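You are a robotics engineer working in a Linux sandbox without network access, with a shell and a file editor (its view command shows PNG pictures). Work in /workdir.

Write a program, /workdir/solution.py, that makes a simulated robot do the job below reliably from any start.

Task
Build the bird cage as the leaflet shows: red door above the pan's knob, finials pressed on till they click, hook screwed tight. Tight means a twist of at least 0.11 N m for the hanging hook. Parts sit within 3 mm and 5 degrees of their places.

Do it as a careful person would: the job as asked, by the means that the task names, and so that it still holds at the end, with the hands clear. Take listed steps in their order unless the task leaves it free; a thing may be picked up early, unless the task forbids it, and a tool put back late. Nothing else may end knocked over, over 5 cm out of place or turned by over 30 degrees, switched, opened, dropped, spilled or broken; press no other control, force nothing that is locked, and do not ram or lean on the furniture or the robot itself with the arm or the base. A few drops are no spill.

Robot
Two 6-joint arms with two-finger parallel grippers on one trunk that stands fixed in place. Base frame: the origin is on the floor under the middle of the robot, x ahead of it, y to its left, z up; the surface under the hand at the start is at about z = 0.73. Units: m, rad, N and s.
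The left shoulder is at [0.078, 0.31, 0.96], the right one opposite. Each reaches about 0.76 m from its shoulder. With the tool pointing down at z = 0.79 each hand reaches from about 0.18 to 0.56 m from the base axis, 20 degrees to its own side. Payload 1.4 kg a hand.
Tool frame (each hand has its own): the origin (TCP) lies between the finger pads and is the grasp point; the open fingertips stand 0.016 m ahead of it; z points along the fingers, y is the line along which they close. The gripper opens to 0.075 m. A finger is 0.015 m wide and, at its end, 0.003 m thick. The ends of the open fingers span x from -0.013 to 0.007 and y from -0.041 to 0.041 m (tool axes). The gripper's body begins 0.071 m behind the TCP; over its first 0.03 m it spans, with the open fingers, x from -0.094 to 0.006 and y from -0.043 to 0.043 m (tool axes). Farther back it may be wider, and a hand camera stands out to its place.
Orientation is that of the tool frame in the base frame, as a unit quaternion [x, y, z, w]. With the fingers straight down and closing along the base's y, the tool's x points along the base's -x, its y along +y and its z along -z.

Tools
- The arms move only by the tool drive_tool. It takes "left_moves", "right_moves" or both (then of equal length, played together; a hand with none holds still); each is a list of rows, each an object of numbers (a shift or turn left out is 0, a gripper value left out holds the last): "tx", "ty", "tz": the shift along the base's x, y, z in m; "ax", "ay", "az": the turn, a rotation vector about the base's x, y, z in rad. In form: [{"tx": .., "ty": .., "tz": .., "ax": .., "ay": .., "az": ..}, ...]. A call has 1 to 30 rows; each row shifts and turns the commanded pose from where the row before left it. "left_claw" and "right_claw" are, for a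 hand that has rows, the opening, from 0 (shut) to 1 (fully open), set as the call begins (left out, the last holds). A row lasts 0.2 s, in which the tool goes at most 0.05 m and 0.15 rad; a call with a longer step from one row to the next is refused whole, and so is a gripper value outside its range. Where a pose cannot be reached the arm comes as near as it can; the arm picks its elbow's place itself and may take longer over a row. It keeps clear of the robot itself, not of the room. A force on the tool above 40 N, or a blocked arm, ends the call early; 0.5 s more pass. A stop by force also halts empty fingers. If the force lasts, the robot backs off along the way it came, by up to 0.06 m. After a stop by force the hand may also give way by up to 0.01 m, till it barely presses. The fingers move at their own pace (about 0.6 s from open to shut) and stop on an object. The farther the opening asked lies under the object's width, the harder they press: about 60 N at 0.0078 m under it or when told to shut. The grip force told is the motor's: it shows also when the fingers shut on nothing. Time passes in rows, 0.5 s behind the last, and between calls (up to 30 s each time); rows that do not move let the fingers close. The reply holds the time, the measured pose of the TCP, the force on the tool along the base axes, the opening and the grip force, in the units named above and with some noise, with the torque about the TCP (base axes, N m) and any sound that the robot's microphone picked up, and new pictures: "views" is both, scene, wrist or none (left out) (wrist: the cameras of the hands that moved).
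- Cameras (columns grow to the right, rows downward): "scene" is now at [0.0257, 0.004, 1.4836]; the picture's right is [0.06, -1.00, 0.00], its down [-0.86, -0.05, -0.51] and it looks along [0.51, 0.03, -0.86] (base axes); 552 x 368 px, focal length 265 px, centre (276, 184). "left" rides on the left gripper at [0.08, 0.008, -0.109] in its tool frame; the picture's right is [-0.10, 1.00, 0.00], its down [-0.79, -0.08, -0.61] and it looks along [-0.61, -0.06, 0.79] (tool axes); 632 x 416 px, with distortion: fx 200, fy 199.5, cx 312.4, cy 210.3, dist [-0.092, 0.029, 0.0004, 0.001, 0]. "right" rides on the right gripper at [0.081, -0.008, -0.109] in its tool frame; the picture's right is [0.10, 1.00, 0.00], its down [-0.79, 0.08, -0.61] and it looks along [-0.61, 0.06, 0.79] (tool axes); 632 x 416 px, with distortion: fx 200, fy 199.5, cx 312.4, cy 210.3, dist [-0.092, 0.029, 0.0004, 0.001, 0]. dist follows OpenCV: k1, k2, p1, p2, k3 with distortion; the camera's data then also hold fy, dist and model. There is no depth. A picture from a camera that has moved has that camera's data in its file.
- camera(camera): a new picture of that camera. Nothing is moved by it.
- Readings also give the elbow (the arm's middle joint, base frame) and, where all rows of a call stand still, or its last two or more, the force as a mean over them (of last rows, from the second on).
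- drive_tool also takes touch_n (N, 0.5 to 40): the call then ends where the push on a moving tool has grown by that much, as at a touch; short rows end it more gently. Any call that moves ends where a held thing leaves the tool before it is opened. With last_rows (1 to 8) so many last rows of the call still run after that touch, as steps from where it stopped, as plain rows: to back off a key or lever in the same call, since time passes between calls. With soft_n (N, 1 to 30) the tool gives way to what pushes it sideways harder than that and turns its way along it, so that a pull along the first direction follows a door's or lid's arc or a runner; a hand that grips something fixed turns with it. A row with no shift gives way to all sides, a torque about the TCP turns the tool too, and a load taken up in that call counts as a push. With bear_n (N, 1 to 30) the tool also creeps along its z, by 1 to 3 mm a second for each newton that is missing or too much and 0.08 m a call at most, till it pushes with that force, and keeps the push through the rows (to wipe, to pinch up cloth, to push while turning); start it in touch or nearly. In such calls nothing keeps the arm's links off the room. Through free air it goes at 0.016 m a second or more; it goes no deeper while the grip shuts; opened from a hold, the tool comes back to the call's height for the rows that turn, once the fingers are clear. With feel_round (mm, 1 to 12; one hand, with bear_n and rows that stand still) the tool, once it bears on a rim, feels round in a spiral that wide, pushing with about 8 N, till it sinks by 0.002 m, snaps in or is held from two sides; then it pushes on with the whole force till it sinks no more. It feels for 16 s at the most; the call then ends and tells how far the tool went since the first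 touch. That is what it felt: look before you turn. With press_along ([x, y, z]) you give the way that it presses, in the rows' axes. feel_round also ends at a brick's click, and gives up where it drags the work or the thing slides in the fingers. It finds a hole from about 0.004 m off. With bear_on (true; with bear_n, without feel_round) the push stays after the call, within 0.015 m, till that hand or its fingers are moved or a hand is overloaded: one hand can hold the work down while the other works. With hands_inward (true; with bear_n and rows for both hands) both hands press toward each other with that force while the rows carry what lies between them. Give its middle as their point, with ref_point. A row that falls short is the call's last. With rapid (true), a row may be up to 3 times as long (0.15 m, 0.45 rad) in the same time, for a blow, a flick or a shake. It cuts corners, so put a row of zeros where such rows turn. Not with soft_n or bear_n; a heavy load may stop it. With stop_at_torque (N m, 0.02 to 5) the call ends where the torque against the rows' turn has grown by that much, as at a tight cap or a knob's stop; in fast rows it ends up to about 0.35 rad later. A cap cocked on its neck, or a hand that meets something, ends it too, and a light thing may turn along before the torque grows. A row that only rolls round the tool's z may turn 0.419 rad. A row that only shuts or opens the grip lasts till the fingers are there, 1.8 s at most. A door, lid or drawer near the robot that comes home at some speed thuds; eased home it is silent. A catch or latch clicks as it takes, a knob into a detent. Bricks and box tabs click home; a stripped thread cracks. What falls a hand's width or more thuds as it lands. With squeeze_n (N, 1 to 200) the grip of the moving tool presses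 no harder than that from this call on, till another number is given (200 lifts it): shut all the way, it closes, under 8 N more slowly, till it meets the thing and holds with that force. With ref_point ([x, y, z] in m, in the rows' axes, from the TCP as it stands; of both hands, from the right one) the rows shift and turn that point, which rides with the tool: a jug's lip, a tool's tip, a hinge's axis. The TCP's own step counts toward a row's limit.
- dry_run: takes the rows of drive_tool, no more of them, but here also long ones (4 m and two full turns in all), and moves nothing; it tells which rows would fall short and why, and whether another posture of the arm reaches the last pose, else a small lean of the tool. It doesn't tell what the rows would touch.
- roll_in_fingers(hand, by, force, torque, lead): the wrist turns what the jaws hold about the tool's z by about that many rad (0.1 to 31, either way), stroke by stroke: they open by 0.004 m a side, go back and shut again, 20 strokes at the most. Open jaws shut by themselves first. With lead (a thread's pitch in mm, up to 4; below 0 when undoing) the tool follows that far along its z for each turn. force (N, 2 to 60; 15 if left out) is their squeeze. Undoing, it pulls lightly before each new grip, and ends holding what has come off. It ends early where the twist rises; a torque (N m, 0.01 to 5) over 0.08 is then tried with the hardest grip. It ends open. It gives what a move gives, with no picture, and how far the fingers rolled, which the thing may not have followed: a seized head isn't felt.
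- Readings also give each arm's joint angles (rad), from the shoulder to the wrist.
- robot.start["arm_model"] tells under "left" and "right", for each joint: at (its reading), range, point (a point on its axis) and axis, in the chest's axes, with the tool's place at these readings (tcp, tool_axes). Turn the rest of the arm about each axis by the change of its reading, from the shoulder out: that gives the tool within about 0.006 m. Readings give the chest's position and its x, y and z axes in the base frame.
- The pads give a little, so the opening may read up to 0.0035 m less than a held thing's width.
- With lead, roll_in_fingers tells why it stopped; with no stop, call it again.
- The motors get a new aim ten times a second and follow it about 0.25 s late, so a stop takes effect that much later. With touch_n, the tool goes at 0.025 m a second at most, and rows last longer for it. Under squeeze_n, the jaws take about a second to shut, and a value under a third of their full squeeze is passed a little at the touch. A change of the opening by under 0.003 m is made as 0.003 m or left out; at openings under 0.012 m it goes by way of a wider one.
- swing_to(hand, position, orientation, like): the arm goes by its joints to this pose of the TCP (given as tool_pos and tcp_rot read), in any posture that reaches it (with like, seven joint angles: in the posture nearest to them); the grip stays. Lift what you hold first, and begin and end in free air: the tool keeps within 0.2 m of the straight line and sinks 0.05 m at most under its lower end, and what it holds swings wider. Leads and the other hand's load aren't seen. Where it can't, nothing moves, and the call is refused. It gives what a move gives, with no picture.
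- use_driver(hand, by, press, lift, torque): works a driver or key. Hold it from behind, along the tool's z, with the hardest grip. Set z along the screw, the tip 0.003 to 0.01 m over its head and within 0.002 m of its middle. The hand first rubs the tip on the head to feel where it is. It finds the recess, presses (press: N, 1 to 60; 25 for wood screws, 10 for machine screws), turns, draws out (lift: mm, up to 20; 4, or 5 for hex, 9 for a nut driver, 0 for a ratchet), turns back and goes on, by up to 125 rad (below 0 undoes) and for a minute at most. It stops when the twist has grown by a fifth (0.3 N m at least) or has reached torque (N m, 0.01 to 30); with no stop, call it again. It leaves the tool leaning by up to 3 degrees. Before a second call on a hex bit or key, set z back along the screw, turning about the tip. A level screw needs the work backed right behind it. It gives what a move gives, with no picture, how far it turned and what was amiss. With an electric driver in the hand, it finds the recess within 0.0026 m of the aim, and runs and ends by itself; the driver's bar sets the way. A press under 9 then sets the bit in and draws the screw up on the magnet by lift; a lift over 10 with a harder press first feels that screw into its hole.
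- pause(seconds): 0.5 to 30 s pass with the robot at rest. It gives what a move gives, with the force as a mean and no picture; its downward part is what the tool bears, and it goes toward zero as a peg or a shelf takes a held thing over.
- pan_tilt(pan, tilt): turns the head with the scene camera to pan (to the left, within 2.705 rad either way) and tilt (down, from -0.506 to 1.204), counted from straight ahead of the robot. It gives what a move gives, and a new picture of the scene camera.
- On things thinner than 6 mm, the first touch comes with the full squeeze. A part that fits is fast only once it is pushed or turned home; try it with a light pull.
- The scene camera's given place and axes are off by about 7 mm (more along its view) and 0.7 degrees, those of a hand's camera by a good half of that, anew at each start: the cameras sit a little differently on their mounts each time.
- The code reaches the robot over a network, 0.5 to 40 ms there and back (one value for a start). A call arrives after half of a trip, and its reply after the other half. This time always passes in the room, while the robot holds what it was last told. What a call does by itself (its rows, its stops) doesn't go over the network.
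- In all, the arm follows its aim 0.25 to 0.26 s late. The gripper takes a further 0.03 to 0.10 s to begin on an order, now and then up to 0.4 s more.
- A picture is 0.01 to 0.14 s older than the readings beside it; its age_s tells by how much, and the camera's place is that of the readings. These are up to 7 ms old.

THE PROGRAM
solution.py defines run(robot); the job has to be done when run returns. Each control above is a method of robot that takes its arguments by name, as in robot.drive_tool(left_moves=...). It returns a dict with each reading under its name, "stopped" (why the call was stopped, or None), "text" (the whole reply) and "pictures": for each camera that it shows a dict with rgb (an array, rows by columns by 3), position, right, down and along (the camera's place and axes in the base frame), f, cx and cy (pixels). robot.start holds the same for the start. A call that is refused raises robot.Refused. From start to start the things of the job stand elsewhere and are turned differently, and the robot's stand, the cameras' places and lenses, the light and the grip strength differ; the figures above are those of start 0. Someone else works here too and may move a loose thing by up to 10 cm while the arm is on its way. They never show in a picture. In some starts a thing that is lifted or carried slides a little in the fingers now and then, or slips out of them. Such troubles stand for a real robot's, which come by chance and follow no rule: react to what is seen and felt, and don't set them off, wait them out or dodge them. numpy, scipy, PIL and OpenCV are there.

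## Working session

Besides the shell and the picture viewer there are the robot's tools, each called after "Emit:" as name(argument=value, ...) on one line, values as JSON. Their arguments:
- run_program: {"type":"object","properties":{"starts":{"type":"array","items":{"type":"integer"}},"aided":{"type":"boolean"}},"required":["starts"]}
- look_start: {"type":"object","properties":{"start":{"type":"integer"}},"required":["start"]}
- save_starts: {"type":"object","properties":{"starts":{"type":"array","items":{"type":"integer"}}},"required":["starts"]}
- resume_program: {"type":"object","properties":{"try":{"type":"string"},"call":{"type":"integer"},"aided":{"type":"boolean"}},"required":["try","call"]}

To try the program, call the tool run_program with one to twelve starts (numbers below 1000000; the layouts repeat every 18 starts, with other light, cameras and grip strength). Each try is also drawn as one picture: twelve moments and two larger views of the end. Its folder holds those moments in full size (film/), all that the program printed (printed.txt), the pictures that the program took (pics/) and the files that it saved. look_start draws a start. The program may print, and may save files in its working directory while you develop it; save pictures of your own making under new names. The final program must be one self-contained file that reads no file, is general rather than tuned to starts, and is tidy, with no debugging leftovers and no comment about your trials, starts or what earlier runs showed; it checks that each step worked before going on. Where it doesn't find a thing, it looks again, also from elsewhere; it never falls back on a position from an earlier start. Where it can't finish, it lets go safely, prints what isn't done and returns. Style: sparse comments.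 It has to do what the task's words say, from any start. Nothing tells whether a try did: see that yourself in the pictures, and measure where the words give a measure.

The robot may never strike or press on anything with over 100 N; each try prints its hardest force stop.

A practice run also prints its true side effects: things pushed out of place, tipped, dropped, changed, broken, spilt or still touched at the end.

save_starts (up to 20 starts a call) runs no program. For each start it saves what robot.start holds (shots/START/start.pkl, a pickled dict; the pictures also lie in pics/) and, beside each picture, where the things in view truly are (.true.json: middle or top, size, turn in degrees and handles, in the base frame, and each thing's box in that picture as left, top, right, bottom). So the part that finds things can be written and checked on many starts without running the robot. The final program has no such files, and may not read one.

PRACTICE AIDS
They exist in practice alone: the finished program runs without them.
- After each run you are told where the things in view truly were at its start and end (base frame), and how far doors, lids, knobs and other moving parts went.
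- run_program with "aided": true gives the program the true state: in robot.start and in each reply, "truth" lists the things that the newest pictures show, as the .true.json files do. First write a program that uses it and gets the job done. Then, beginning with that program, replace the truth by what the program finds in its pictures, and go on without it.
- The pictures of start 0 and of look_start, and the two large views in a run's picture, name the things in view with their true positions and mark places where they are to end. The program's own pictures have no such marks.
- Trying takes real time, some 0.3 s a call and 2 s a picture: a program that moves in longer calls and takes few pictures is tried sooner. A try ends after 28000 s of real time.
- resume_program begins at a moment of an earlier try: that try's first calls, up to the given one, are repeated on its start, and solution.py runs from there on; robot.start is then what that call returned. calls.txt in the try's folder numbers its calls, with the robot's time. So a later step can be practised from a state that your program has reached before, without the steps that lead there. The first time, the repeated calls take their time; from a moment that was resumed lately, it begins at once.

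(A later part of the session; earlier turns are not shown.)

```bash
cd /workdir && wc -l src/*.py && cat dev/cfg.txt && cat solution.py && cat src/j_work.py
```

```text
   182 src/a_geo.py
   188 src/b_parts.py
   238 src/c_view.py
    88 src/d_arm.py
   275 src/e_world.py
   135 src/f_find.py
   174 src/g_plan.py
   144 src/h_hand.py
   122 src/i_grip.py
   409 src/j_work.py
   579 src/k_job.py
  2534 total
dict(stop=23)
import sys
sys.path.insert(0,'/workdir/dev')
from harness import *
CFG=eval(open('/workdir/dev/cfg.txt').read())
def run(robot):
    job=begin(robot,CFG.get('resume'))
    try:
        if CFG.get('exp'):
            exec(open('/workdir/dev/exp.py').read(),globals()); return experiment(job)
        for k,(name,step) in enumerate(job.steps()):
            if k<getattr(job,'k',0): continue
            if k>=CFG.get('stop',99): break
            job.k=k; job.attempt(step); job.k=k+1; checkpoint(job,f'step {k} done')
    except Exception:
        log(traceback.format_exc()); print(traceback.format_exc()[-400:])


# ---------------------------------------------------------------- looking, taking and placing

PARKED = {'left': np.array([0.2, -0.45, 1.55, 1.0, 0, 0]), 'right': np.array([0, -0.45, 1.55, 1.0, 0, 0])}
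KIT = (ROOF, BASE, GRATE, PAN, BLOCK, RACK, REST, STRIP, CUP, CUP)
CAMERA_TILT = 37.7
TABLE_AREA = np.array([(0.18, -0.66), (0.78, 0.66)])


def fence(*blocks):
    return Kind('fence', box(0, 1, 0, 1, 0, 1, ANY), np.array(blocks) / MM, 1)


def extent(things):
    corners = np.concatenate([apply(t.pose, t.kind.points) for t in things])
    return corners.min(0), corners.max(0)


class Worker:
    def __init__(self, robot):
        self.rig = Rig(robot)
        self.world = self.rig.world
        self.hands = {side: Hand(self.rig, side) for side in ('left', 'right')}
        self.grips, self.patterns = make_grips(), {}

    def one(self, kind):
        return self.world.of_kind(kind)[0]

    def park(self, hand):
        if np.abs(hand.arm.q - PARKED[hand.side]).max() > 0.1:
            hand.go(PARKED[hand.side])

    def park_both(self):
        for hand in self.hands.values():
            with suppress(Trouble):
                self.park(hand)
        for hand in self.hands.values():
            self.park(hand)

    def other(self, hand):
        return self.hands['left' if hand.side == 'right' else 'right']

    def free_hands(self):
        return [hand for hand in self.hands.values() if not hand.held]

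    # ---- survey

    def pattern(self, kind):
        if kind not in self.patterns:
            self.patterns[kind] = Pattern([(kind, EYE)] + [(LONG if k is DOOR else k, M) for k, M, _ in CONTENTS.get(kind, ())])
        return self.patterns[kind]

    def missing(self):
        return [kind for k, kind in enumerate(KIT) if len(self.world.of_kind(kind)) <= KIT[:k].count(kind)]

    def discover(self, pic):
        """Adds the things of the kit that this picture shows clearly."""
        world, finder = self.world, Finder(self.world, pic)
        for kind in self.missing():
            low, high = TABLE_AREA.copy()
            if kind is CUP and len(world.of_kind(BASE, ROOF)) == 2:
                high[0] = extent(world.of_kind(BASE, ROOF))[1][0] + 0.02
            score, X = finder.find(self.pattern(kind), low, high, world.things)[:2]
            if score > 0.66:
                thing = world.add(kind, world.table, EYE, np.zeros(6))
                self.locate(thing, X, pic)
                for member, M, sd in CONTENTS.get(kind, ()):
                    world.add(member, thing, M, sd)
        world.see(pic)
        self.tell_apart(pic)

    def support(self, pic, thing):
        """How much a picture speaks for a thing as it is now taken to be, by its edges and by a panel's coloured parts."""
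        world, mesh = self.world, thing.kind.mesh
        o = world.outline(pic, 2, [thing])
        if not len(o.uv):
            return 0.0
        o.scan(3)
        votes = (o.agree(np.zeros(len(o.uv))) - 0.4).sum()
        if thing.kind in (SHORT, DOOR):
            P = apply(inv(world.camera_pose(pic)) @ thing.pose, mesh.quads[mesh.stuff != CANE].reshape(-1, 3))
            xy = np.clip(P[:, :2] / np.maximum(P[:, 2:], 0.01), -1.6, 1.6)
            xy = np.stack(np.meshgrid(*(np.arange(a, b, 1.5 / pic.f[0]) for a, b in zip(xy.min(0), xy.max(0)))), -1).reshape(-1, 2)
            _, body, stuff, _ = cast(xy, world.bodies(pic))
            shown = (body == world.things.index(thing)) & (stuff != CANE) & pic.inside(pic.bend(xy))
            votes += (likeness(tones(pic.sample(pic.bend(xy[shown]))), stuff[shown]) - 0.38).sum()
        return votes

    def undecided(self):
        return [t for t in self.world.of_kind(BASE, SHORT, LONG, DOOR) if not (t.seated or t.in_hand)]

    def readings(self):
        """Every way to name the loose panels and to turn them and the base, with its votes, the likeliest first."""
        things = self.undecided()
        kinds = Counter(t.kind for t in things)
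        found = [dict(zip(things, forms)) for forms in product(*(t.votes for t in things)) if Counter(k for k, _ in forms) == kinds]
        return sorted(((sum(t.votes[reading[t]] for t in things), reading) for reading in found), key=lambda f: -f[0])

    def tell_apart(self, pic):
        """Weighs which way the base and the panels face, and which panel is which."""
        for thing in self.undecided():
            kind, local = thing.kind, thing.local
            for form in [(BASE, 0), (BASE, 180)] if kind is BASE else [(SHORT, 0), (SHORT, 180), (LONG, 0), (DOOR, 0)]:
                thing.kind, thing.local = form[0], local @ pose(rz(form[1] - thing.turned))
                thing.votes[form] = thing.votes.get(form, 0) + self.support(pic, thing)
            thing.kind, thing.local = kind, local
        for thing, (kind, yaw) in self.readings()[0][1].items():
            self.world.reframe(thing, pose(rz(yaw - thing.turned)))
            thing.kind, thing.turned = kind, yaw

    def make_sure(self, *kinds):
        """Looks at things from closer by until it is clear what they are and which way they face."""
        for slope, hand in product((35, 20, 55), self.free_hands()):
            (best, reading), *others = self.readings()
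            things = [t for t in reading if t.kind in kinds]
            log('sure', [(t.kind.name, t.turned) for t in things], min([best - votes for votes, other in others if any(other[t] != reading[t] for t in things)], default=99))
            if all(best - votes > 40 for votes, other in others if any(other[t] != reading[t] for t in things)):
                return
            points = np.concatenate([apply(t.pose, QUARTERS * t.kind.high / 2 + t.kind.high / 2 * UP) for t in things])
            self.park(self.other(hand))
            if self.view(hand, points, 0.24, slope, things[0].pose[:3, 1]):
                hand.look()
                self.tell_apart(hand.picture)

    def view(self, hand, points, distance=0.24, slope=45, facing=None, postures=()):
        """Takes a hand's camera to where it sees these points, clear of some postures of the other arm. False if it cannot."""
        world, mount, target = self.world, self.world.cameras[hand.side].local, np.mean(points, 0)
        heading = np.degrees(np.arctan2(*(target - hand.arm.chain.foot)[1::-1]))
        costs, eyes = [], []
        for swing, steeper, below, farther in product(range(-75, 76, 15), (-15, 0, 15), (12, 24), (0, 0.05, 0.11)):
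            sight = rz(heading + swing) @ ry(slope + steeper) @ (1, 0, 0)
            R = rz(heading + swing) @ ry(slope + steeper + CAMERA_TILT - below - 90) @ DOWN
            askew = abs(swing) / 100 if facing is None else 3 * (1 - abs(sight @ facing)) + abs(swing) / 300
            costs.append(askew + abs(steeper) / 50 + farther * 8)
            eyes.append(pose(R, target - (distance + farther) * sight - R @ mount[:3, 3]) @ mount)
        Q, other = hand.arm.reach(np.array(eyes) @ inv(mount)), self.other(hand).arm
        order = [k for k in np.argsort(costs) if joint_room(Q[k]) > 0.08][:120]
        space = Space(world, hand.arm, hand.arm.width, alone=True)
        for q in (other.q, *postures):
            space.avoid(other, q, other.width)
            order = [k for k, gap in zip(order, space.clearance(Q[order])) if gap >= 0.035] if order else []
        bodies = [(t.kind.mesh, t.pose) for t in world.things] + other.bodies()

        def hidden(k):
            P = apply(inv(eyes[k]), points)
            return (cast(P[:, :2] / P[:, 2:], [(mesh, inv(eyes[k]) @ M) for mesh, M in bodies])[0] < P[:, 2] - 0.03).mean()

        for k in sorted(order[:25], key=lambda k: costs[k] + 3 * hidden(k))[:3]:
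            if Space(world, hand.arm, hand.arm.width).path(hand.arm.q, Q[k]):
                hand.go(Q[k])
                return True
        return False

    def scene_picture(self, pan=0.0, tilt=1.05):
        return Picture('scene', self.rig.call('pan_tilt', pan=pan, tilt=tilt)['pictures']['scene'])

    def survey(self):
        self.park_both()
        self.discover(self.scene_picture())
        for rounds, (x, y, azimuth, tilt) in enumerate(((0.34, 0.27, 5, 5), (0.34, 0.1, -30, 5), (0.3, 0.38, 15, 0), (0.44, 0.3, 0, 15))):
            if rounds > 1 and not self.missing():
                break
            for hand in self.hands.values():
                s = -hand.arm.chain.sign
                hand.travel(pose(rz(s * azimuth) @ ry(-tilt) @ DOWN, (x, s * y, TABLE_Z + (0.28 if s > 0 else 0.23))))
                hand.look()
                self.discover(hand.picture)
                if rounds:
                    self.park(hand)
            if self.missing():
                self.discover(self.scene_picture(0.35 * (-1) ** rounds, 0.95 + 0.05 * rounds))
        if self.missing():
            raise Trouble('not found: ' + ', '.join(kind.name for kind in self.missing()))
        self.set_fences()

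    def set_fences(self):
        """Nothing is known of the room beyond the kit, so the arms keep within its outline."""
        low, high = extent(self.world.things)
        self.front = low[0] + 0.01
        right = min(low[1] - 0.03, -0.39)
        near, far = extent(self.world.of_kind(BASE, ROOF))
        backs = (far[0], near[1], far[1]), (extent(self.world.of_kind(BASE, ROOF, STRIP))[1][0], near[1] - 0.08, near[1])
        self.world.fences = [
            fence((0, 1, -1, right, 0, 2)),
            fence((0, 1, high[1] + 0.04, 1, 0, TABLE_Z + 0.17)),
            fence(*[(x + 0.02 + 0.3 * z, 1.2, a, b, 0, TABLE_Z + z + 0.06) for x, a, b in backs for z in np.arange(0, 0.3, 0.06)]),
            fence((high[0] + 0.15, 1.2, -1, 1, 0, 2))]

    # ---- taking and letting go

    def fetch(self, thing, targets, **options):
        """Takes a part so that it can go to one of the targets, if need be by way of the other hand or the table."""
        grips = self.grips[thing.kind]
        if not thing.in_hand:
            self.pick_up(thing, self.first_grip(thing, targets, **options))
        for _ in range(2):
            hand = self.hands[thing.parent.side]
            self.park(self.other(hand))
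            if choice := choose([hand], thing, grips, [], targets, **options):
                return choice
            relay = choose_relay([hand.choice], choices(self.other(hand), thing, grips, [], targets, **options), thing)
            if relay is None:
                break
            self.hand_on(thing, *relay)
        self.put_back(self.hands[thing.parent.side])
        raise Trouble(f'the grip on the {thing.kind.name} does not take it to its place')

    def first_grip(self, thing, targets, **options):
        grips = self.grips[thing.kind]
        giver, taker = hands = sorted(self.hands.values(), key=lambda hand: np.linalg.norm(hand.arm.chain.foot - thing.pose[:3, 3]))
        sources = [thing.pose, moved(thing.pose, self.lift_height(thing) * UP)]
        if choice := choose(hands, thing, grips, sources, targets, **options):
            return choice
        if thing.kind not in (PAN, ROOF):
            firsts = choices(giver, thing, grips, [], [(None, sources)])
            if relay := choose_relay(firsts, choices(taker, thing, grips, [], targets, **options), thing):
                return relay[0]
        self.shift_on_table(thing, sources, targets, **options)
        return self.first_grip(thing, targets, **options)

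    def hand_on(self, thing, first, second, place):
        giver = first.hand
        log('relay', place[:3, 3] * 1000, yaw_of(place))
        giver.travel(place @ inv(thing.local))
        giver.look(thing)
        self.take(thing, second)
        giver.open(first.grips.opening)
        self.withdraw(first)
        self.park(giver)
        second.hand.look(thing)

    def put_back(self, hand):
        self.set_down(hand.held, hand.choice, *hand.held.home)

    def shift_on_table(self, thing, sources, targets, **options):
        """Sets a part down anew, so that a grip can take it to one of the targets."""
        grips, hands, table = self.grips[thing.kind], self.hands.values(), self.world.table
        others = [t for t in self.world.things if t is not thing]
        places = []
        for x, y, yaw in product(range(-120, 121, 20), range(-120, 121, 20), range(0, 360 // (thing.kind.turns or 360), 30)):
            X = pose(rz(yaw_of(thing.pose) + yaw), (*thing.pose[:2, 3] + (x * MM, y * MM), table.pose[2, 3] - thing.kind.low[2]))
            P = apply(X, thing.kind.points[::2])
            if thing.kind is not POST and P[:, 0].min() > self.front - 0.03:
                places.append((min(self.room_for(P, others), 0.015) - 0.0001 * np.hypot(x, y), yaw, X))
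        tried = Counter()
        for room, yaw, X in sorted(places, key=lambda p: -p[0]):
            tried[yaw] += 1
            there = [X, moved(X, grips.lift * UP)]
            if room > -0.005 and tried[yaw] <= 5 and choose(hands, thing, grips, there, targets, **options):
                choice = choose(hands, thing, grips, sources, [(X, there)])
                if choice:
                    self.pick_up(thing, choice)
                    return self.set_down(thing, choice, table, inv(table.pose) @ X)
        raise Trouble(f'no grip takes the {thing.kind.name} to its place')

    @staticmethod
    def room_for(P, others):
        gap = FAR
        for other in others:
            local = apply(inv(other.pose), P)
            local = local[np.maximum(other.kind.low - local, local - other.kind.high).max(1) < gap]
            gap = min(gap, other.kind.distance(local).min(initial=FAR))
        return gap

    def lift_height(self, thing):
        grips = self.grips[thing.kind]
        return max(grips.lift, grips.entry + 0.03) if thing.parent is self.one(BASE) else grips.lift

    def pick_up(self, thing, choice):
        log('fit', thing.kind.name, choice.hand.side, round(choice.score, 2), 'tilt %.0f' % (180 - tilt_of(choice.pose)), choice.frame[:3, 3] * 1000, yaw_of(choice.frame))
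        hand, height = choice.hand, self.lift_height(thing)
        self.park(self.other(hand))
        self.take(thing, choice)
        hand.line(moved(hand.pose, height * UP), step=0.008)
        hand.look(thing)

    def take(self, thing, choice):
        hand, grips, world = choice.hand, choice.grips, self.world
        holder = [thing.parent] if thing.parent in world.things else []

        def tool(back):
            return thing.pose @ moved(choice.pose, back * choice.away)

        hand.travel(tool(0.05), width=grips.opening)
        hand.look(*holder, thing)
        self.expect(thing)
        hand.line(tool(0.02))
        hand.look(thing)
        hand.line(tool(0.012), tool(0), step=0.006)
        hand.shut(grips.squeeze)
        extra = hand.arm.width - grips.width
        if not max(-0.005, 0.001 - grips.width) < extra < (0.009 if thing.kind is BASE else 0.003):
            hand.open(grips.opening)
            self.withdraw(choice)
            thing.astray = not thing.in_hand
            raise Trouble(f'missed the {thing.kind.name}')
        if not thing.in_hand:
            thing.home = thing.parent, thing.local
        world.attach(thing, hand.arm)
        world.shake(thing, spread(0.6, 2, 0.4, 1.5, 0.7, 3 if grips.flat else 0.7), choice.frame)
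        world.tie(thing, hand.arm, inv(choice.pose), spread(99, max(0.3, extra / MM), 99, 0.4, 99, 0.3 if grips.flat else 99), choice.frame)
        hand.held, hand.choice, hand.arm.load = thing, choice, thing.kind.mass * (thing.kind is not BASE)

    @staticmethod
    def expect(thing):
        """Checks that the last picture showed a thing where it should be."""
        log('expect', thing.kind.name, thing.points, '%.2f' % thing.fit)
        if thing.points >= 15 and thing.fit < (0.5 if thing.kind is BASE and thing.points > 80 else 0.3) and not thing.in_hand:
            thing.astray = True
            raise Trouble(f'the {thing.kind.name} is not where it was')

    def set_down(self, thing, choice, parent, local):
        hand, place = choice.hand, parent.pose @ local
        hand.travel(moved(place, choice.grips.lift * UP) @ inv(thing.local))
        hand.look(thing)
        hand.line(moved(place, 0.008 * UP) @ inv(thing.local), step=0.008)
        hand.line(place @ inv(thing.local), step=0.004, force=-1.0 * UP)
        self.let_go(thing, choice, parent)
        hand.look(thing)

    def let_go(self, thing, choice, parent):
        choice.hand.line(choice.hand.pose)
        self.world.attach(thing, parent)
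        choice.hand.open(choice.grips.opening)
        self.world.shake(thing, spread(0.7, 0.7, 0.7, 0.7, 0.7, 0.7))
        self.withdraw(choice)

    @staticmethod
    def withdraw(choice):
        hand = choice.hand
        away = hand.pose[:3, :3] @ choice.pose[:3, :3].T @ choice.away
        for distance in (0.045, 0.03, 0.015):
            with suppress(Trouble):
                return hand.line(moved(hand.pose, distance * away), step=0.01)

    # ---- after a trouble

    def find_again(self, thing, pic):
        """Looks for a thing, or for its holder, around the place where it was."""
        world, finder = self.world, Finder(self.world, pic)
        if thing.home and thing.home[0].kind in CONTENTS and self.fell_back(thing, pic):
            return
        holders = [thing.parent] if thing.parent in world.things and thing.parent.kind in CONTENTS else []
        for sought in holders + [thing]:
            members = [(t.kind, inv(sought.pose) @ t.pose) for t in world.things if t.rides_on(sought)]
            if sought is thing:
                members = [(thing.kind, shift(0, 0, -thing.kind.low[2]))] + members[1:]
            place = sought.pose[:2, 3]
            score, X = finder.find(Pattern(members), place - 0.13, place + 0.13, [t for t in world.things if not t.rides_on(sought)])[:2]
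            log('find again', sought.kind.name, pic.camera, round(score, 2), None if X is None else X[:3, 3] * 1000)
            if score > 0.66:
                self.locate(sought, X @ members[0][1], pic)
                world.see(pic)
                if thing.fit > 0.4:
                    thing.astray = False
                    return

    def fell_back(self, thing, pic):
        """Whether a part that slipped out stands in its holder again."""
        holder, local = thing.home
        if holder.kind in (RACK, REST):
            return self.guess(pic, thing, holder, [local @ at(x, 0, 0) for x in range(-30, 31, 15)], spread(8, 1.5, 0.5, 2, 0.5, 1))
        return self.guess(pic, thing, holder, [local], spread(2, 2, 0.5, 1, 1, 5))

    def guess(self, pic, thing, parent, places, sd):
        """Tries a thing at some places on a parent, and takes the best if the picture bears it out."""
        world, before, found = self.world, (thing.parent, thing.local), []
        for place in places:
            thing.parent, thing.local = parent, place
            _, agree, step = world.try_out(pic, thing, np.diag(sd))
            found.append((agree.mean(), place @ twist(step)))
        share, local = max(found, key=lambda f: f[0])
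        log('guess', thing.kind.name, pic.camera, round(share, 2), mmdeg(untwist(inv(places[0]) @ local)))
        if share < 0.6:
            thing.parent, thing.local = before
            return False
        world.put(thing, parent, local, sd / 2)
        world.see(pic)
        thing.astray = False
        return True

    def locate(self, thing, X, pic):
        world, camera = self.world, self.world.cameras[pic.camera]
        world.put(thing, world.table, inv(world.table.pose) @ X, spread(30, 30, 0.2, 0.1, 0.1, 6 * (thing.kind.turns > 0)))
        world.tie(thing, camera, inv(camera.pose) @ X, spread(3, 3, 3, 2, 2, 2))

    def recover(self):
        """Takes the hands out of the way and looks for whatever has gone astray."""
        self.park_both()
        for thing in [t for t in self.world.things if t.astray]:
            hands = sorted(self.free_hands(), key=lambda h: np.linalg.norm(h.arm.chain.foot - thing.pose[:3, 3]))
            spot = np.r_[thing.pose[:2, 3], TABLE_Z]
            for hand, slope in [(None, 0)] + [(hand, slope) for slope in (65, 45) for hand in hands]:
                if hand is None:
                    pic = self.scene_picture()
                    self.world.see(pic)
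                elif self.view(hand, spot + 0.05 * QUARTERS, 0.3, slope):
                    hand.look()
                    pic = hand.picture
                else:
                    continue
                self.find_again(thing, pic)
                if hand:
                    self.park(hand)
                if not thing.astray:
                    break
            else:
                raise Trouble(f'the {thing.kind.name} is nowhere to be seen')
```

```bash
cd /workdir && cat src/k_job.py
```

```text
# ---------------------------------------------------------------- the job

CORNERS = [(x, y) for y in (70, -70) for x in (90, -90)]
PAN_SEAT = at(0, -12.2, 8.2)
BOSS_TOP, STUD_TOP, PITCH = 46.8, 57.8, 1.0
TIGHT = 0.25
HEADINGS = np.array([pose(rz(a)) for a in range(0, 360, 5)])
SEATS = {
    GRATE: [at(0, 0, 38)],
    CUP: [at(40 * s, 0, 45) for s in SIGNS],
    POST: [at(x, y, 14.2) for x, y in CORNERS],
    SHORT: [at(90 * s, 0, 45.8, 90 * s) for s in SIGNS],
    PERCH: [at(0, 28 * s, 137.1) for s in (1, -1)],
    LONG: [at(0, 70, 45.8)],
    DOOR: [at(0, -70, 45.8)],
    ROOF: [at(0, 0, 186.8)],
    FINIAL: [at(x, y, 195) for x, y in CORNERS],
    HOOK: [at(0, 0, 233.6)],
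}


class WayIn:
    """How a part is led into its opening, one corner first. Sizes in mm, angles in degrees."""

    def __init__(self, corner, depth, lean=(0, 0), back=(0, 0), dip=2, above=5):
        self.corners = QUARTERS * np.r_[corner, 0] * MM
        self.lean, self.back = np.radians(np.r_[lean, 0]), np.r_[back, 0] * MM
        self.depth, self.dip, self.above = np.multiply((depth, dip, above), MM)

    def pose(self, corner, height, back, lean):
        """The part in the frame of its seat."""
        side = np.sign(corner)
        return pose(rot(lean * np.cross(UP, side * self.lean)), corner - back * side * self.back + (self.depth + height) * UP) @ shift(*-corner)


WAYS_IN = {
    GRATE: WayIn((76.2, 58.2), 7.8, (2.5, 3), (2, 2), 3),
    CUP: WayIn((11, 11), 9, (8.5, 8.5), (1.2, 1.2), 3),
    POST: WayIn((5.9, 5.9), 31.6, (9, 9), (2, 2), 2),
    SHORT: WayIn((63.5, 2.9), 139.7, (1.5, 10), (1, 1.5), 2),
    LONG: WayIn((83.5, 2.9), 139.7, (1.2, 10), (1, 1.5), 2),
    DOOR: WayIn((83.5, 2.9), 139.7, (1.2, 10), (1, 1.5), 2),
    ROOF: WayIn((90, 70), 20.4),
    FINIAL: WayIn((1, 1), 12.2),
}


def level(M):
    return pose(rz(yaw_of(M)), M[:3, 3])


def pan_drawn(out, up=0):
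    return at(0, -out, up) @ PAN_SEAT


class Job(Worker):
    onlooker = None

    # ---- base and pan

    def pickups(self):
        """For the parts that are taken from beside the standing cage: balls that cover the hand at each good grip."""
        found = []
        for thing in self.world.of_kind(PERCH, ROOF):
            grips = self.grips[thing.kind]
            balls, sources = hand_balls(grips.opening), [(None, [thing.pose, moved(thing.pose, grips.lift * UP)])]
            tools = [[thing.pose @ moved(c.pose, d * c.away) for d in (0, 0.05)]
                     for hand in self.hands.values() for c in choices(hand, thing, grips, [], sources, enough=8)]
            if tools:
                found.append((np.array([[apply(T, balls[:, :3]) for T in pair] for pair in tools]), balls[:, 3]))
        return found

    def panel_heading(self):
        """1 or -1: which way along a short panel the left hand points when it takes it from the rack."""
        panel = self.one(SHORT).pose
        return np.sign(panel[:3, 0] @ (panel[:3, 3] - self.hands['left'].arm.chain.foot))

    def ease_of_work(self, B, pickups):
        """Roughly how far the joints stay from their limits, and the hands from the cage, while it is built at B."""
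        left, right = (self.hands[side].arm for side in ('left', 'right'))
        toward = self.grips[SHORT].frames[:, 0, 0] * self.panel_heading()

        def rooms(arm, kind, seats, G):
            T = np.array([B @ seat @ G for seat in seats])
            return np.minimum(*(joint_room(arm.reach(moved(T, h * UP))) for h in (0, self.grips[kind].entry + 0.025)))

        def room(arm, kind, seats, usable=...):
            return rooms(arm, kind, seats, self.grips[kind].poses[usable]).max()

        found = [room(left, POST, [seat]) for seat in SEATS[POST]] + [room(left, k, SEATS[k]) for k in (LONG, DOOR)]
        found += [room(right, FINIAL, [seat]) for seat in SEATS[FINIAL]] + [room(right, ROOF, SEATS[ROOF])]
        found += [max(min(room(left, SHORT, [a], toward > 0), room(right, SHORT, [b], toward < 0)) for a, b in (SEATS[SHORT], SEATS[SHORT][::-1]))]
        swings = [rooms(arm, HOOK, SEATS[HOOK][0] @ HEADINGS[::2], self.grips[HOOK].poses[:3]) for arm in (right, left)]
        found += [0.15 + max(np.minimum(swing, np.roll(swing, span, 0)).max() for swing in swings[:hands]) for hands, span in ((1, 8), (2, 13))]
        for P, radii in pickups:
            gaps = CAGE.distance(apply(inv(B), P.reshape(-1, 3))).reshape(P.shape[:-1]) - radii
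            found.append(0.1 + 30 * min(gaps.min((1, 2)).max(), 0.02))
        return min(found) + 0.3 * np.mean(np.minimum(found, 0.4))

    def panel_score(self, B):
        """Score of the worst grip that the panels would need with the base at B and the posts in it."""
        base, posts, heading = self.one(BASE), self.world.of_kind(POST), self.panel_heading()
        left, right = self.hands.values()
        kept = [(t, t.parent, t.local) for t in [base] + posts]
        base.parent, base.local = None, B
        for post, seat in zip(posts, SEATS[POST]):
            post.parent, post.local = base, seat

        def score(hand, kind, seat, usable=lambda frame: True):
            found = choices(hand, self.one(kind), self.grips[kind], [], self.targets(kind, seat, B), enough=60 if kind is SHORT else 5)
            return max((c.score for c in found if usable(c.frame[0] * heading)), default=-1)

        shorts = [min(score(left, SHORT, a, lambda x: x[0] > 0), score(right, SHORT, b, lambda x: x[0] < 0 <= x[3]))
                  for a, b in (SEATS[SHORT], SEATS[SHORT][::-1])]
        worst = min([max(shorts)] + [score(left, kind, SEATS[kind][0]) for kind in (LONG, DOOR)])
        for thing, parent, local in kept:
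            thing.parent, thing.local = parent, local
        return worst

    def slide_base(self, route):
        """Grips a wall of the base and slides it over the table, as far along a route as one grip allows."""
        base, world = self.one(BASE), self.world
        for count in range(len(route), 0, -1):
            if choice := choose(self.free_hands(), base, self.grips[BASE], [base.pose], [(None, route[:count][::-1])]):
                break
        else:
            raise Trouble('no hand can slide the base')
        hand = choice.hand
        self.park(self.other(hand))
        self.take(base, choice)
        try:
            for X in route[:count] + route[count - 1:count]:
                hand.line(X @ inv(level(base.pose)) @ hand.aimed, step=0.008, force=0 * UP)
                world.shake(base, spread(1, 1, 0.5, 0.7, 0.7, 1.5), choice.frame)
                world.tie(base, world.table, inv(world.table.pose) @ level(base.pose), spread(99, 99, 99, 0.2, 0.2, 99))
                hand.look(base)
                log('slid', mmdeg(untwist(inv(X) @ base.pose)), hand.force)
                if np.linalg.norm((hand.aimed - hand.pose)[:3, 3]) > 0.03:
                    raise Trouble('the base is stuck')
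        finally:
            hand.line(hand.pose, force=0 * UP)
            place = level(inv(world.table.pose) @ base.pose)
            world.put(base, world.table, moved(place, -place[2, 3] * UP), spread(3, 3, 0.2, 0.1, 0.1, 2))
            hand.open(choice.grips.opening)
            self.withdraw(choice)
        hand.look(*(t for t in world.things if t.rides_on(base)))
        self.expect(base)

    def pan_has_way(self, B, floor):
        """Whether the pan could be slid into a base that stands at B."""
        poses = np.array([B @ pan_drawn(out) for out in (34, 95, 158)])
        reach = max(joint_room(hand.arm.reach(poses[:, None] @ self.grips[PAN].poses)).min(0).max() for hand in self.hands.values())
        return reach > 0.12 and floor.room(np.concatenate([apply(X, PAN.points) for X in poses])) > 0.006

    def turn_base(self):
        """Makes the base's slot face free table."""
        base = self.one(BASE)
        for _ in range(5):
            lane, floor = Floor(self.world, base, self.front, [self.one(PAN)]), Floor(self.world, base, self.front)
            if abs(wrap(yaw_of(base.pose) + 90)) < 20 and self.pan_has_way(base.pose, lane):
                return
            nodes = (node for _, node in floor.explore() if floor.nodes[node, 3] == 270 and self.pan_has_way(floor.pose(node), lane))
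            node = next(nodes, None)
            if node is None:
                break
            self.slide_base(floor.route(node))
        raise Trouble('there is no room to slide the pan in')

    def bring_base_near(self):
        """Slides the base to where both hands can work on it. If the grate lies in the way, one hand takes it early."""
        self.make_sure(SHORT)
        base, grate, pickups = self.one(BASE), self.one(GRATE), self.pickups()

        @cache
        def rough(x, y, yaw):
            return self.ease_of_work(pose(rz(yaw), (x, y, TABLE_Z)), pickups)

        @cache
        def ease(x, y, yaw):
            return rough(x, y, yaw) + min(self.panel_score(pose(rz(yaw), (x, y, TABLE_Z))) - 0.1, 0)

        def best(*ignored):
            floor, found = Floor(self.world, base, self.front, ignored), (-9, 0)
            places = [(2e-5 * effort, node, tuple(floor.nodes[node, [0, 1, 3]])) for effort, node in floor.explore()]
            places = [(rough(*p) - cost, cost, node, p) for cost, node, p in places if p[0] < 0.48 and abs(p[1]) < 0.13 and abs(p[2] - 270) < 20]
            for bound, cost, node, place in sorted(places, reverse=True)[:120]:
                if bound > found[0]:
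                    found = max(found, (ease(*place) - cost, node))
            return *found, floor

        for _ in range(5):
            (gain, node, floor), (more, other, wider) = best(), best(grate)
            now = ease(*base.pose[:2, 3], yaw_of(base.pose))
            log('work pose', floor.nodes[node] * 1000, round(gain, 2), round(more, 2), round(now, 2))
            if more > gain + 0.08 and gain < 0.4:
                self.park(self.fetch(grate, self.targets(GRATE, SEATS[GRATE][0], wider.pose(other))).hand)
            elif gain > now + 0.06:
                self.slide_base(floor.route(node))
            else:
                break
        if ease(*base.pose[:2, 3], yaw_of(base.pose)) < -0.3:
            raise Trouble('the base cannot be brought within reach')

    def fit_pan(self):
        base, pan = self.one(BASE), self.one(PAN)
        if not pan.in_hand:
            self.make_sure(BASE)
            self.turn_base()
        choice = self.fetch(pan, [(PAN_SEAT, [base.pose @ pan_drawn(*p) for p in ((34, 1), (95, 2), (158, 2), (158, 30))])])
        hand = choice.hand

        def tool(out, up):
            return base.pose @ pan_drawn(out, up) @ inv(pan.local)

        def goes_in(out, up):
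            """The base slides under a few newtons, so a pan that catches shows only by lagging behind."""
            hand.line(tool(out, up), step=0.005, touch_n=6, trust=0)
            lag = (tool(out, up) - hand.pose)[:3, 3] @ base.pose[:3, 1]
            if lag > 0.005:
                self.world.shake(base, spread(1, 10, 0, 0, 0, 1))
            hand.look(pan, base)
            log('pan off', mmdeg(self.off_seat(pan, pan_drawn(out))), 'lag %.1f' % (lag * 1000), base.fit)
            return self.off_seat(pan, pan_drawn(out))[1] > -0.007

        hand.travel(tool(158, 30))
        for up in (1.8, 2.8, 0.8, 1.8):
            hand.look(pan, base)
            self.expect(base)
            for out in (154, 150, 147, 144):
                hand.line(tool(out, up), trust=0.7)
                hand.look(pan, base)
                log('nose', (apply(inv(base.pose) @ pan.pose, [(-.074, .069, 0), (.074, .069, 0)]) * 1000 - (0, 0, 8.2)).ravel())
            if all(goes_in(*stage) for stage in ((126, up), (98, 1.5), (66, 1), (34, 1))):
                self.let_go(pan, choice, base)
                return hand.look(base, pan)
            hand.line(tool(158, 2), step=0.006)
        raise Trouble('the pan does not go into its slot')

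    def push_pan(self):
        """Pushes the pan home by its knob with shut fingers."""
        base, pan, world = self.one(BASE), self.one(PAN), self.world
        poke = Grips(PAN, [((0, -106, 10), range(0, 360, 15))], (0, 15, 30, 45), 15, 6, 0, 0, 0, gap=0)
        choice = choose(self.free_hands(), pan, poke, [pan.pose], [(None, [base.pose @ pan_drawn(-10)])])
        if choice is None:
            raise Trouble("no hand reaches the pan's knob")
        hand = choice.hand
        self.park(self.other(hand))
        hand.travel(pan.pose @ moved(choice.pose, 0.04 * choice.away), width=0)
        hand.look(base, pan)
        hand.line(pan.pose @ choice.pose, step=0.008)
        gap = PAN.distance(apply(inv(pan.pose) @ hand.pose, hand_balls(0)[:, :3])).min()
        inward = base.pose[:3, 1]
        hand.line(moved(hand.pose, (gap - self.off_seat(pan, PAN_SEAT)[1] + 0.004) * inward), step=0.004, touch_n=6)
        world.shake(base, spread(2, 3, 0, 0, 0, 1))
        world.put(pan, base, PAN_SEAT, spread(1, 4, 0.3, 0.2, 0.2, 0.7))
        hand.line(moved(hand.pose, -0.01 * inward), moved(hand.pose, 0.05 * UP - 0.025 * inward))
        hand.look(base, pan)
        self.expect(base)
        if pan.fit < 0.5:
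            self.guess(hand.picture, pan, base, [pan_drawn(out) for out in range(0, 45, 8)], spread(1, 4, 0.3, 0.2, 0.2, 0.7))
        log('pan off', mmdeg(self.off_seat(pan, PAN_SEAT)), mmdeg(world.doubt(pan, base)))
        if pan.fit < 0.3 or self.off_seat(pan, PAN_SEAT)[1] < -0.002:
            raise Trouble('the pan is not home')
        pan.seated = base.seated = True

    # ---- parts that go in from above

    def off_seat(self, thing, seat):
        """Shift and turn of a part from its seat, in the axes of the base."""
        M = inv(self.one(BASE).pose) @ thing.pose
        return np.r_[M[:3, 3] - seat[:3, 3], rotvec(M[:3, :3] @ seat[:3, :3].T)]

    def look(self, hand, thing):
        for eye in (hand, self.onlooker):
            if eye:
                eye.look(self.one(BASE), thing)

    @staticmethod
    def targets(kind, seat, B):
        depth = WAYS_IN[kind].depth
        return [(seat @ turn, [moved(B @ seat @ turn, h * UP) for h in (0, depth / 2, depth + 0.03)]) for turn in kind.symmetries()]

    def fit(self, thing, seat):
        base, way = self.one(BASE), WAYS_IN[thing.kind]
        choice = self.fetch(thing, self.targets(thing.kind, seat, base.pose), push=30 * (thing.kind is FINIAL))
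        hand, seat = choice.hand, choice.seat

        def tool(height):
            return base.pose @ shift(0, 0, height) @ seat @ inv(thing.local)

        hand.travel(tool(way.depth + 0.03))
        self.look(hand, thing)
        if thing.kind in (SHORT, LONG, DOOR):
            self.call_onlooker(thing, choice)
        checkpoint(self, 'hover')
        for corner in (self.corners(thing, choice) * 6)[:6]:
            for _ in range(2 * self.lean_in(thing, choice, corner)):
                hand.line(tool(0), step=0.005, force=-1.0 * UP, touch_n=5)
                self.look(hand, thing)
                log('down', mmdeg(self.off_seat(thing, seat)))
                if self.press(thing, choice) if thing.kind is FINIAL else self.off_seat(thing, seat)[2] < 0.003:
                    return self.release(thing, choice, seat)
            hand.line(tool(way.depth + 0.008), step=0.005)
        raise Trouble(f'the {thing.kind.name} does not go in')

    def call_onlooker(self, thing, choice):
        """A hand sees its own panel only edge-on, so the other hand's camera watches the grooves."""
        hand, onlooker, way = choice.hand, self.other(choice.hand), WAYS_IN[thing.kind]
        seat = self.one(BASE).pose @ choice.seat
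        poses = [seat @ way.pose(corner, h, 0, lean) for corner in way.corners[:2] for h, lean in ((0, 1), (-way.depth, 0))]
        postures = [q for q in hand.arm.reach(np.array(poses) @ inv(thing.local)) if joint_room(q) > 0]
        if self.view(onlooker, apply(seat, way.corners + (way.depth + 0.01) * UP), 0.21, 20, seat[:3, 1], postures):
            self.onlooker = onlooker
            onlooker.look(thing, self.one(BASE))

    def corners(self, thing, choice):
        """Corners of a part that it can be led in with, the easiest first."""
        way, hand, base = WAYS_IN[thing.kind], choice.hand, self.one(BASE)
        space, found = Space(self.world, hand.arm, choice.grips.opening, [thing], np.zeros((0, 3))), []
        for corner in way.corners:
            Q = hand.arm.reach(np.array([base.pose @ choice.seat @ way.pose(corner, h, 0, 1) @ inv(thing.local) for h in (0.01, -0.004)]))
            if joint_room(Q).min() > 0.03:
                found.append((min(joint_room(Q).min(), 0.2) + 20 * min(space.clearance(Q).min(), 0.008), corner))
        return [corner for _, corner in sorted(found, key=lambda f: -f[0])]

    def lean_in(self, thing, choice, corner):
        """Dips one corner of the part into the opening, slides it to the wall and sets the part upright."""
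        base, hand, way = self.one(BASE), choice.hand, WAYS_IN[thing.kind]

        def tool(*state):
            return base.pose @ choice.seat @ way.pose(corner, *state) @ inv(thing.local)

        def lean_on(down, sideways, *states):
            force = (base.pose @ choice.seat)[:3, :3] @ unit(np.sign(corner) * way.back) * sideways - down * UP
            hand.line(*(tool(*state) for state in states), step=0.003, force=force, point=apply(thing.local, corner * (corner[0] < 0.05, 1, 1)))

        def tell(tag):
            M = inv(choice.seat) @ inv(base.pose) @ thing.pose
            p = (apply(M, corner) - corner - way.depth * UP) * 1000 * (np.sign(corner) + UP)
            log('  ', tag, p, np.degrees(rotvec(M[:3, :3])), hand.force)

        hand.line(tool(way.above, 1, 1), step=0.008)
        self.look(hand, thing)
        tell('hover %s' % np.sign(corner[:2]))
        lean_on(0.5, 0, (0.002, 1, 1), (-way.dip, 1, 1))
        tell('dip')
        if way.lean.any():
            lean_on(0.9, 0.7, (-way.dip, 0, 1))
            tell('slid')
            lean_on(1.6, 0.3, *[(-way.dip - 0.004 * t, 0, 1 - t) for t in (1 / 3, 2 / 3, 1)])
            tell('up')
        lean_on(1, 0, (-way.dip - 0.004, 0, 0))
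        self.look(hand, thing)
        tell('seen')
        lowest = inv(choice.seat) @ inv(base.pose) @ thing.pose
        return apply(lowest, way.corners)[:, 2].max() < way.depth - 0.002

    def press(self, thing, choice):
        """Pushes a finial down harder and harder; True once it is heard to snap on."""
        hand = choice.hand
        self.rig.heard, T = '', hand.pose
        for push in range(8, 33, 4):
            hand.line(T, force=-push * UP)
            if snapped := re.search('heard:.*(snap|click)', self.rig.heard):
                break
        hand.line(T, force=0 * UP)
        log('  pressed', push, bool(snapped), mmdeg(self.off_seat(thing, choice.seat)))
        return bool(snapped)

    def release(self, thing, choice, seat):
        base = self.one(BASE)
        self.let_go(thing, choice, base)
        self.look(choice.hand, thing)
        off = self.off_seat(thing, seat)
        log('seated', thing.kind.name, mmdeg(off), mmdeg(self.world.doubt(thing, base)))
        if thing.kind is not FINIAL:
            self.expect(thing)
            if (np.abs(off) > spread(5, 5, 4, 5, 5, 5 if thing.kind.turns else 180)).any():
                raise Trouble(f'the {thing.kind.name} does not sit right')
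        self.world.tie(thing, base, seat, spread(0.8, 0.8, 0.8, 0.7, 0.7, 1))
        thing.seated = True

    def fit_perch(self, thing, seat):
        """A perch is lowered past the top rails at an angle, then turned square over its cradles."""
        base = self.one(BASE)
        ways = [[shift(0, 0, h) @ seat for h in (0, 0.018)] + [at(0, 0, z, yaw) for z in (156, 185, 230)] for yaw in (-20, 20)]
        choice = self.fetch(thing, [([X @ turn for X in way], [base.pose @ X @ turn for X in way]) for way in ways for turn in PERCH.symmetries()])
        hand, way = choice.hand, choice.seat

        def tool(X):
            return base.pose @ X @ inv(thing.local)

        hand.travel(tool(way[4]))
        hand.look(thing, base)
        for _ in range(3):
            for X in (shift(0, 0, 0.012) @ way[3], way[2], way[1]):
                hand.line(tool(X), step=0.005, touch_n=5)
                hand.look(thing, base)
                log('perch', mmdeg(self.off_seat(thing, X)))
            hand.line(tool(way[0]), step=0.004, force=-0.7 * UP)
            hand.look(thing, base)
            off = self.off_seat(thing, way[0])
            log('down', mmdeg(off))
            if off[2] + 0.08 * abs(off[4]) < 0.004:
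                return self.release(thing, choice, way[0])
            hand.line(*map(tool, way[1:]), step=0.005)
        raise Trouble('the perch does not drop into its cradles')

    # ---- the hook

    def fit_hook(self, thing, seat):
        if thing.parent is not self.one(ROOF):
            self.start_thread(thing, seat)
        self.screw_down(thing)
        thing.seated = True

    def start_thread(self, thing, seat):
        """Sets the nut on the stud and turns it under a light push until it has sunk onto the thread."""
        base, roof = self.one(BASE), self.one(ROOF)
        targets = [(X, [base.pose @ X @ at(0, 0, h, yaw) for h, yaw in ((0, 0), (30, 0), (0, -40), (0, -80))])
                   for X in seat @ at(0, 0, 11) @ HEADINGS[::3]]
        choice = self.fetch(thing, targets)
        hand, yaw = choice.hand, yaw_of(inv(roof.pose) @ base.pose @ choice.seat)

        def tool(height, turn):
            return roof.pose @ at(0, 0, height, yaw - turn) @ inv(thing.local)

        hand.travel(tool(STUD_TOP + 30, 0))
        hand.look(thing, roof)
        checkpoint(self, 'hover')
        for _ in range(5):
            hand.line(tool(STUD_TOP + 5, 0), step=0.008)
            hand.look(thing, roof)
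            hand.line(tool(STUD_TOP - 1, 0), step=0.003, force=-1.0 * UP)
            hand.line(*(tool(STUD_TOP - 3, turn) for turn in (20, 40, 60, 40, 20, 0, 20, 40, 60, 80)), force=-1.5 * UP)
            hand.look(thing, roof)
            M = inv(roof.pose) @ thing.pose
            log('thread', M[:3, 3] * 1000)
            if M[2, 3] < (STUD_TOP - 2) * MM and np.linalg.norm(M[:2, 3]) < 0.004:
                hand.line(hand.pose, force=0 * UP)
                self.world.put(thing, roof, at(0, 0, M[2, 3] / MM, yaw_of(M)), spread(0.2, 0.2, 0.7, 0.2, 0.2, 3))
                hand.open(choice.grips.opening)
                return self.withdraw(choice)
            hand.line(*(tool(STUD_TOP + 5, turn) for turn in (80, 40)))
        raise Trouble('the hook does not go onto its stud')

    def widest_swing(self, thing):
        """The hand and the grip that can turn the hook farthest in one stroke, and the headings that they reach."""
        grips, found = self.grips[HOOK], []
        for hand, index in product(self.hands.values(), range(3)):
            axis = self.one(ROOF).pose @ shift(0, 0, thing.local[2, 3])
            reached = np.tile(joint_room(hand.arm.reach(axis @ HEADINGS @ grips.poses[index])) > 0.08, 2)
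            first = np.argmax(reached[1:] & ~reached[:-1]) + 1
            headings = 5 * (first + np.arange(min(np.argmin(reached[first:]), 34)))
            found.append((len(headings), Choice(hand, grips, index, None, 0), headings))
        _, choice, headings = max(found, key=lambda f: f[0])
        if len(headings) < 25:
            raise Trouble('no hand has room to turn the hook')
        return choice, headings

    def screw_down(self, thing):
        """Turns the nut in strokes, taking it each time with its ring along the fingers, until it is tight."""
        roof, world, (choice, headings) = self.one(ROOF), self.world, self.widest_swing(thing)
        hand, middle = choice.hand, np.median(headings)

        def tool(heading):
            return roof.pose @ at(0, 0, thing.local[2, 3] / MM, heading) @ choice.pose

        def heading():
            return middle + wrap(yaw_of(inv(roof.pose) @ hand.pose @ inv(choice.pose)) - middle)

        def arc(end):
            return [tool(a) for a in np.linspace(heading(), end, 8)[1:]]

        def along_ring(within):
            return headings[np.abs(wrap(headings - yaw_of(thing.local), 180)) < within]

        self.park(self.other(hand))
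        away = rz(yaw_of(roof.pose) + middle) @ choice.away
        hand.travel(moved(tool(middle), 0.06 * away), width=choice.grips.opening)
        for back in (0.025, 0):
            hand.look(roof)
            hand.line(moved(tool(middle), back * away), step=0.008)
        snug = False
        for _ in range(60):
            hand.look(roof)
            log('screw', thing.local[:3, 3] * 1000, round(yaw_of(thing.local)), thing.fit, snug)
            if thing.fit < 0.3:
                thing.astray = True
                raise Trouble('the hook has come off its stud')
            hand.line(*arc(along_ring(33)[-1]), turn=0.13)
            hand.shut(200 if snug else 20)
            start, twist = heading(), 0.0
            if snug:
                for k, end in enumerate(np.arange(start - 2, max(start - 32, headings[0]), -2)):
                    hand.line(tool(end), force=0 * UP)
                    twist = hand.torque[2]
                    log('  twist', k, twist)
                    if twist > TIGHT or (k > 3 and twist < 0.05):
                        break
                snug = twist >= 0.05
            else:
                push = 1.5 if thing.local[2, 3] > (STUD_TOP - 5) * MM else 0
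                snug = not hand.line(*arc(headings[0]), turn=0.1, force=-push * UP, stop_at_torque=0.11)
            hand.line(hand.pose, force=0 * UP)
            turned = start - heading()
            thing.local = thing.local @ at(0, 0, -PITCH * turned / 360, -turned)
            world.shake(thing, spread(0, 0, 0.2, 0, 0, 8))
            hand.open(choice.grips.opening)
            if twist > TIGHT:
                hand.look(roof)
                log('tight', thing.local[:3, 3] * 1000, twist)
                self.withdraw(choice)
                if thing.local[2, 3] < (BOSS_TOP + 2) * MM:
                    return
                raise Trouble('the hook binds before it is down')
        raise Trouble('the hook does not get tight')

    # ---- the whole job

    def fit_next(self, kind, seat):
        """Fits the part of this kind that is already in hand, else the loose one nearest to the middle."""
        self.onlooker = None
        if kind is LONG:
            self.make_sure(kind)
        loose = [t for t in self.world.of_kind(kind) if not t.seated]
        thing = min(loose, key=lambda t: (t.home is None, abs(t.pose[1, 3])))
        {PERCH: self.fit_perch, HOOK: self.fit_hook}.get(kind, self.fit)(thing, seat)

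    def steps(self):
        yield 'finding the kit', self.survey
        yield 'the pan', self.fit_pan
        yield 'pushing the pan home', self.push_pan
        yield 'bringing the base within reach', self.bring_base_near
        yield 'the pan, which creeps as the base slides', self.push_pan
        for kind, seats in SEATS.items():
            for k, seat in enumerate(seats):
                yield f'{kind.name} {k + 1} of {len(seats)}', partial(self.fit_next, kind, seat)

    def attempt(self, step):
        self.world.berth = 0.0
        for tries_left in range(3, -1, -1):
            try:
                if tries_left < 3:
                    self.recover()
                return step()
            except Trouble as trouble:
                log('TROUBLE', trouble)
                checkpoint(self, 'trouble')
                if not tries_left:
                    raise

    def give_up(self):
        """Puts back what the hands hold and takes them clear."""
        for hand in self.hands.values():
            with suppress(Trouble):
                if hand.held:
                    self.put_back(hand)
            with suppress(Trouble):
                if hand.held:
                    hand.line(moved(hand.pose, (TABLE_Z - hand.held.pose[2, 3]) * UP), step=0.005, touch_n=3)
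            with suppress(Trouble):
                hand.open(OPEN_WIDTH)
                self.park(hand)


def run(robot):
    job = Job(robot)
    steps = list(job.steps())
    for k, (_, step) in enumerate(steps):
        try:
            job.attempt(step)
        except Trouble as trouble:
            job.give_up()
            print(f'Stopped: {trouble}. Not done: ' + ', '.join(name for name, _ in steps[k:]))
            return
    print('The bird cage is built.')
```

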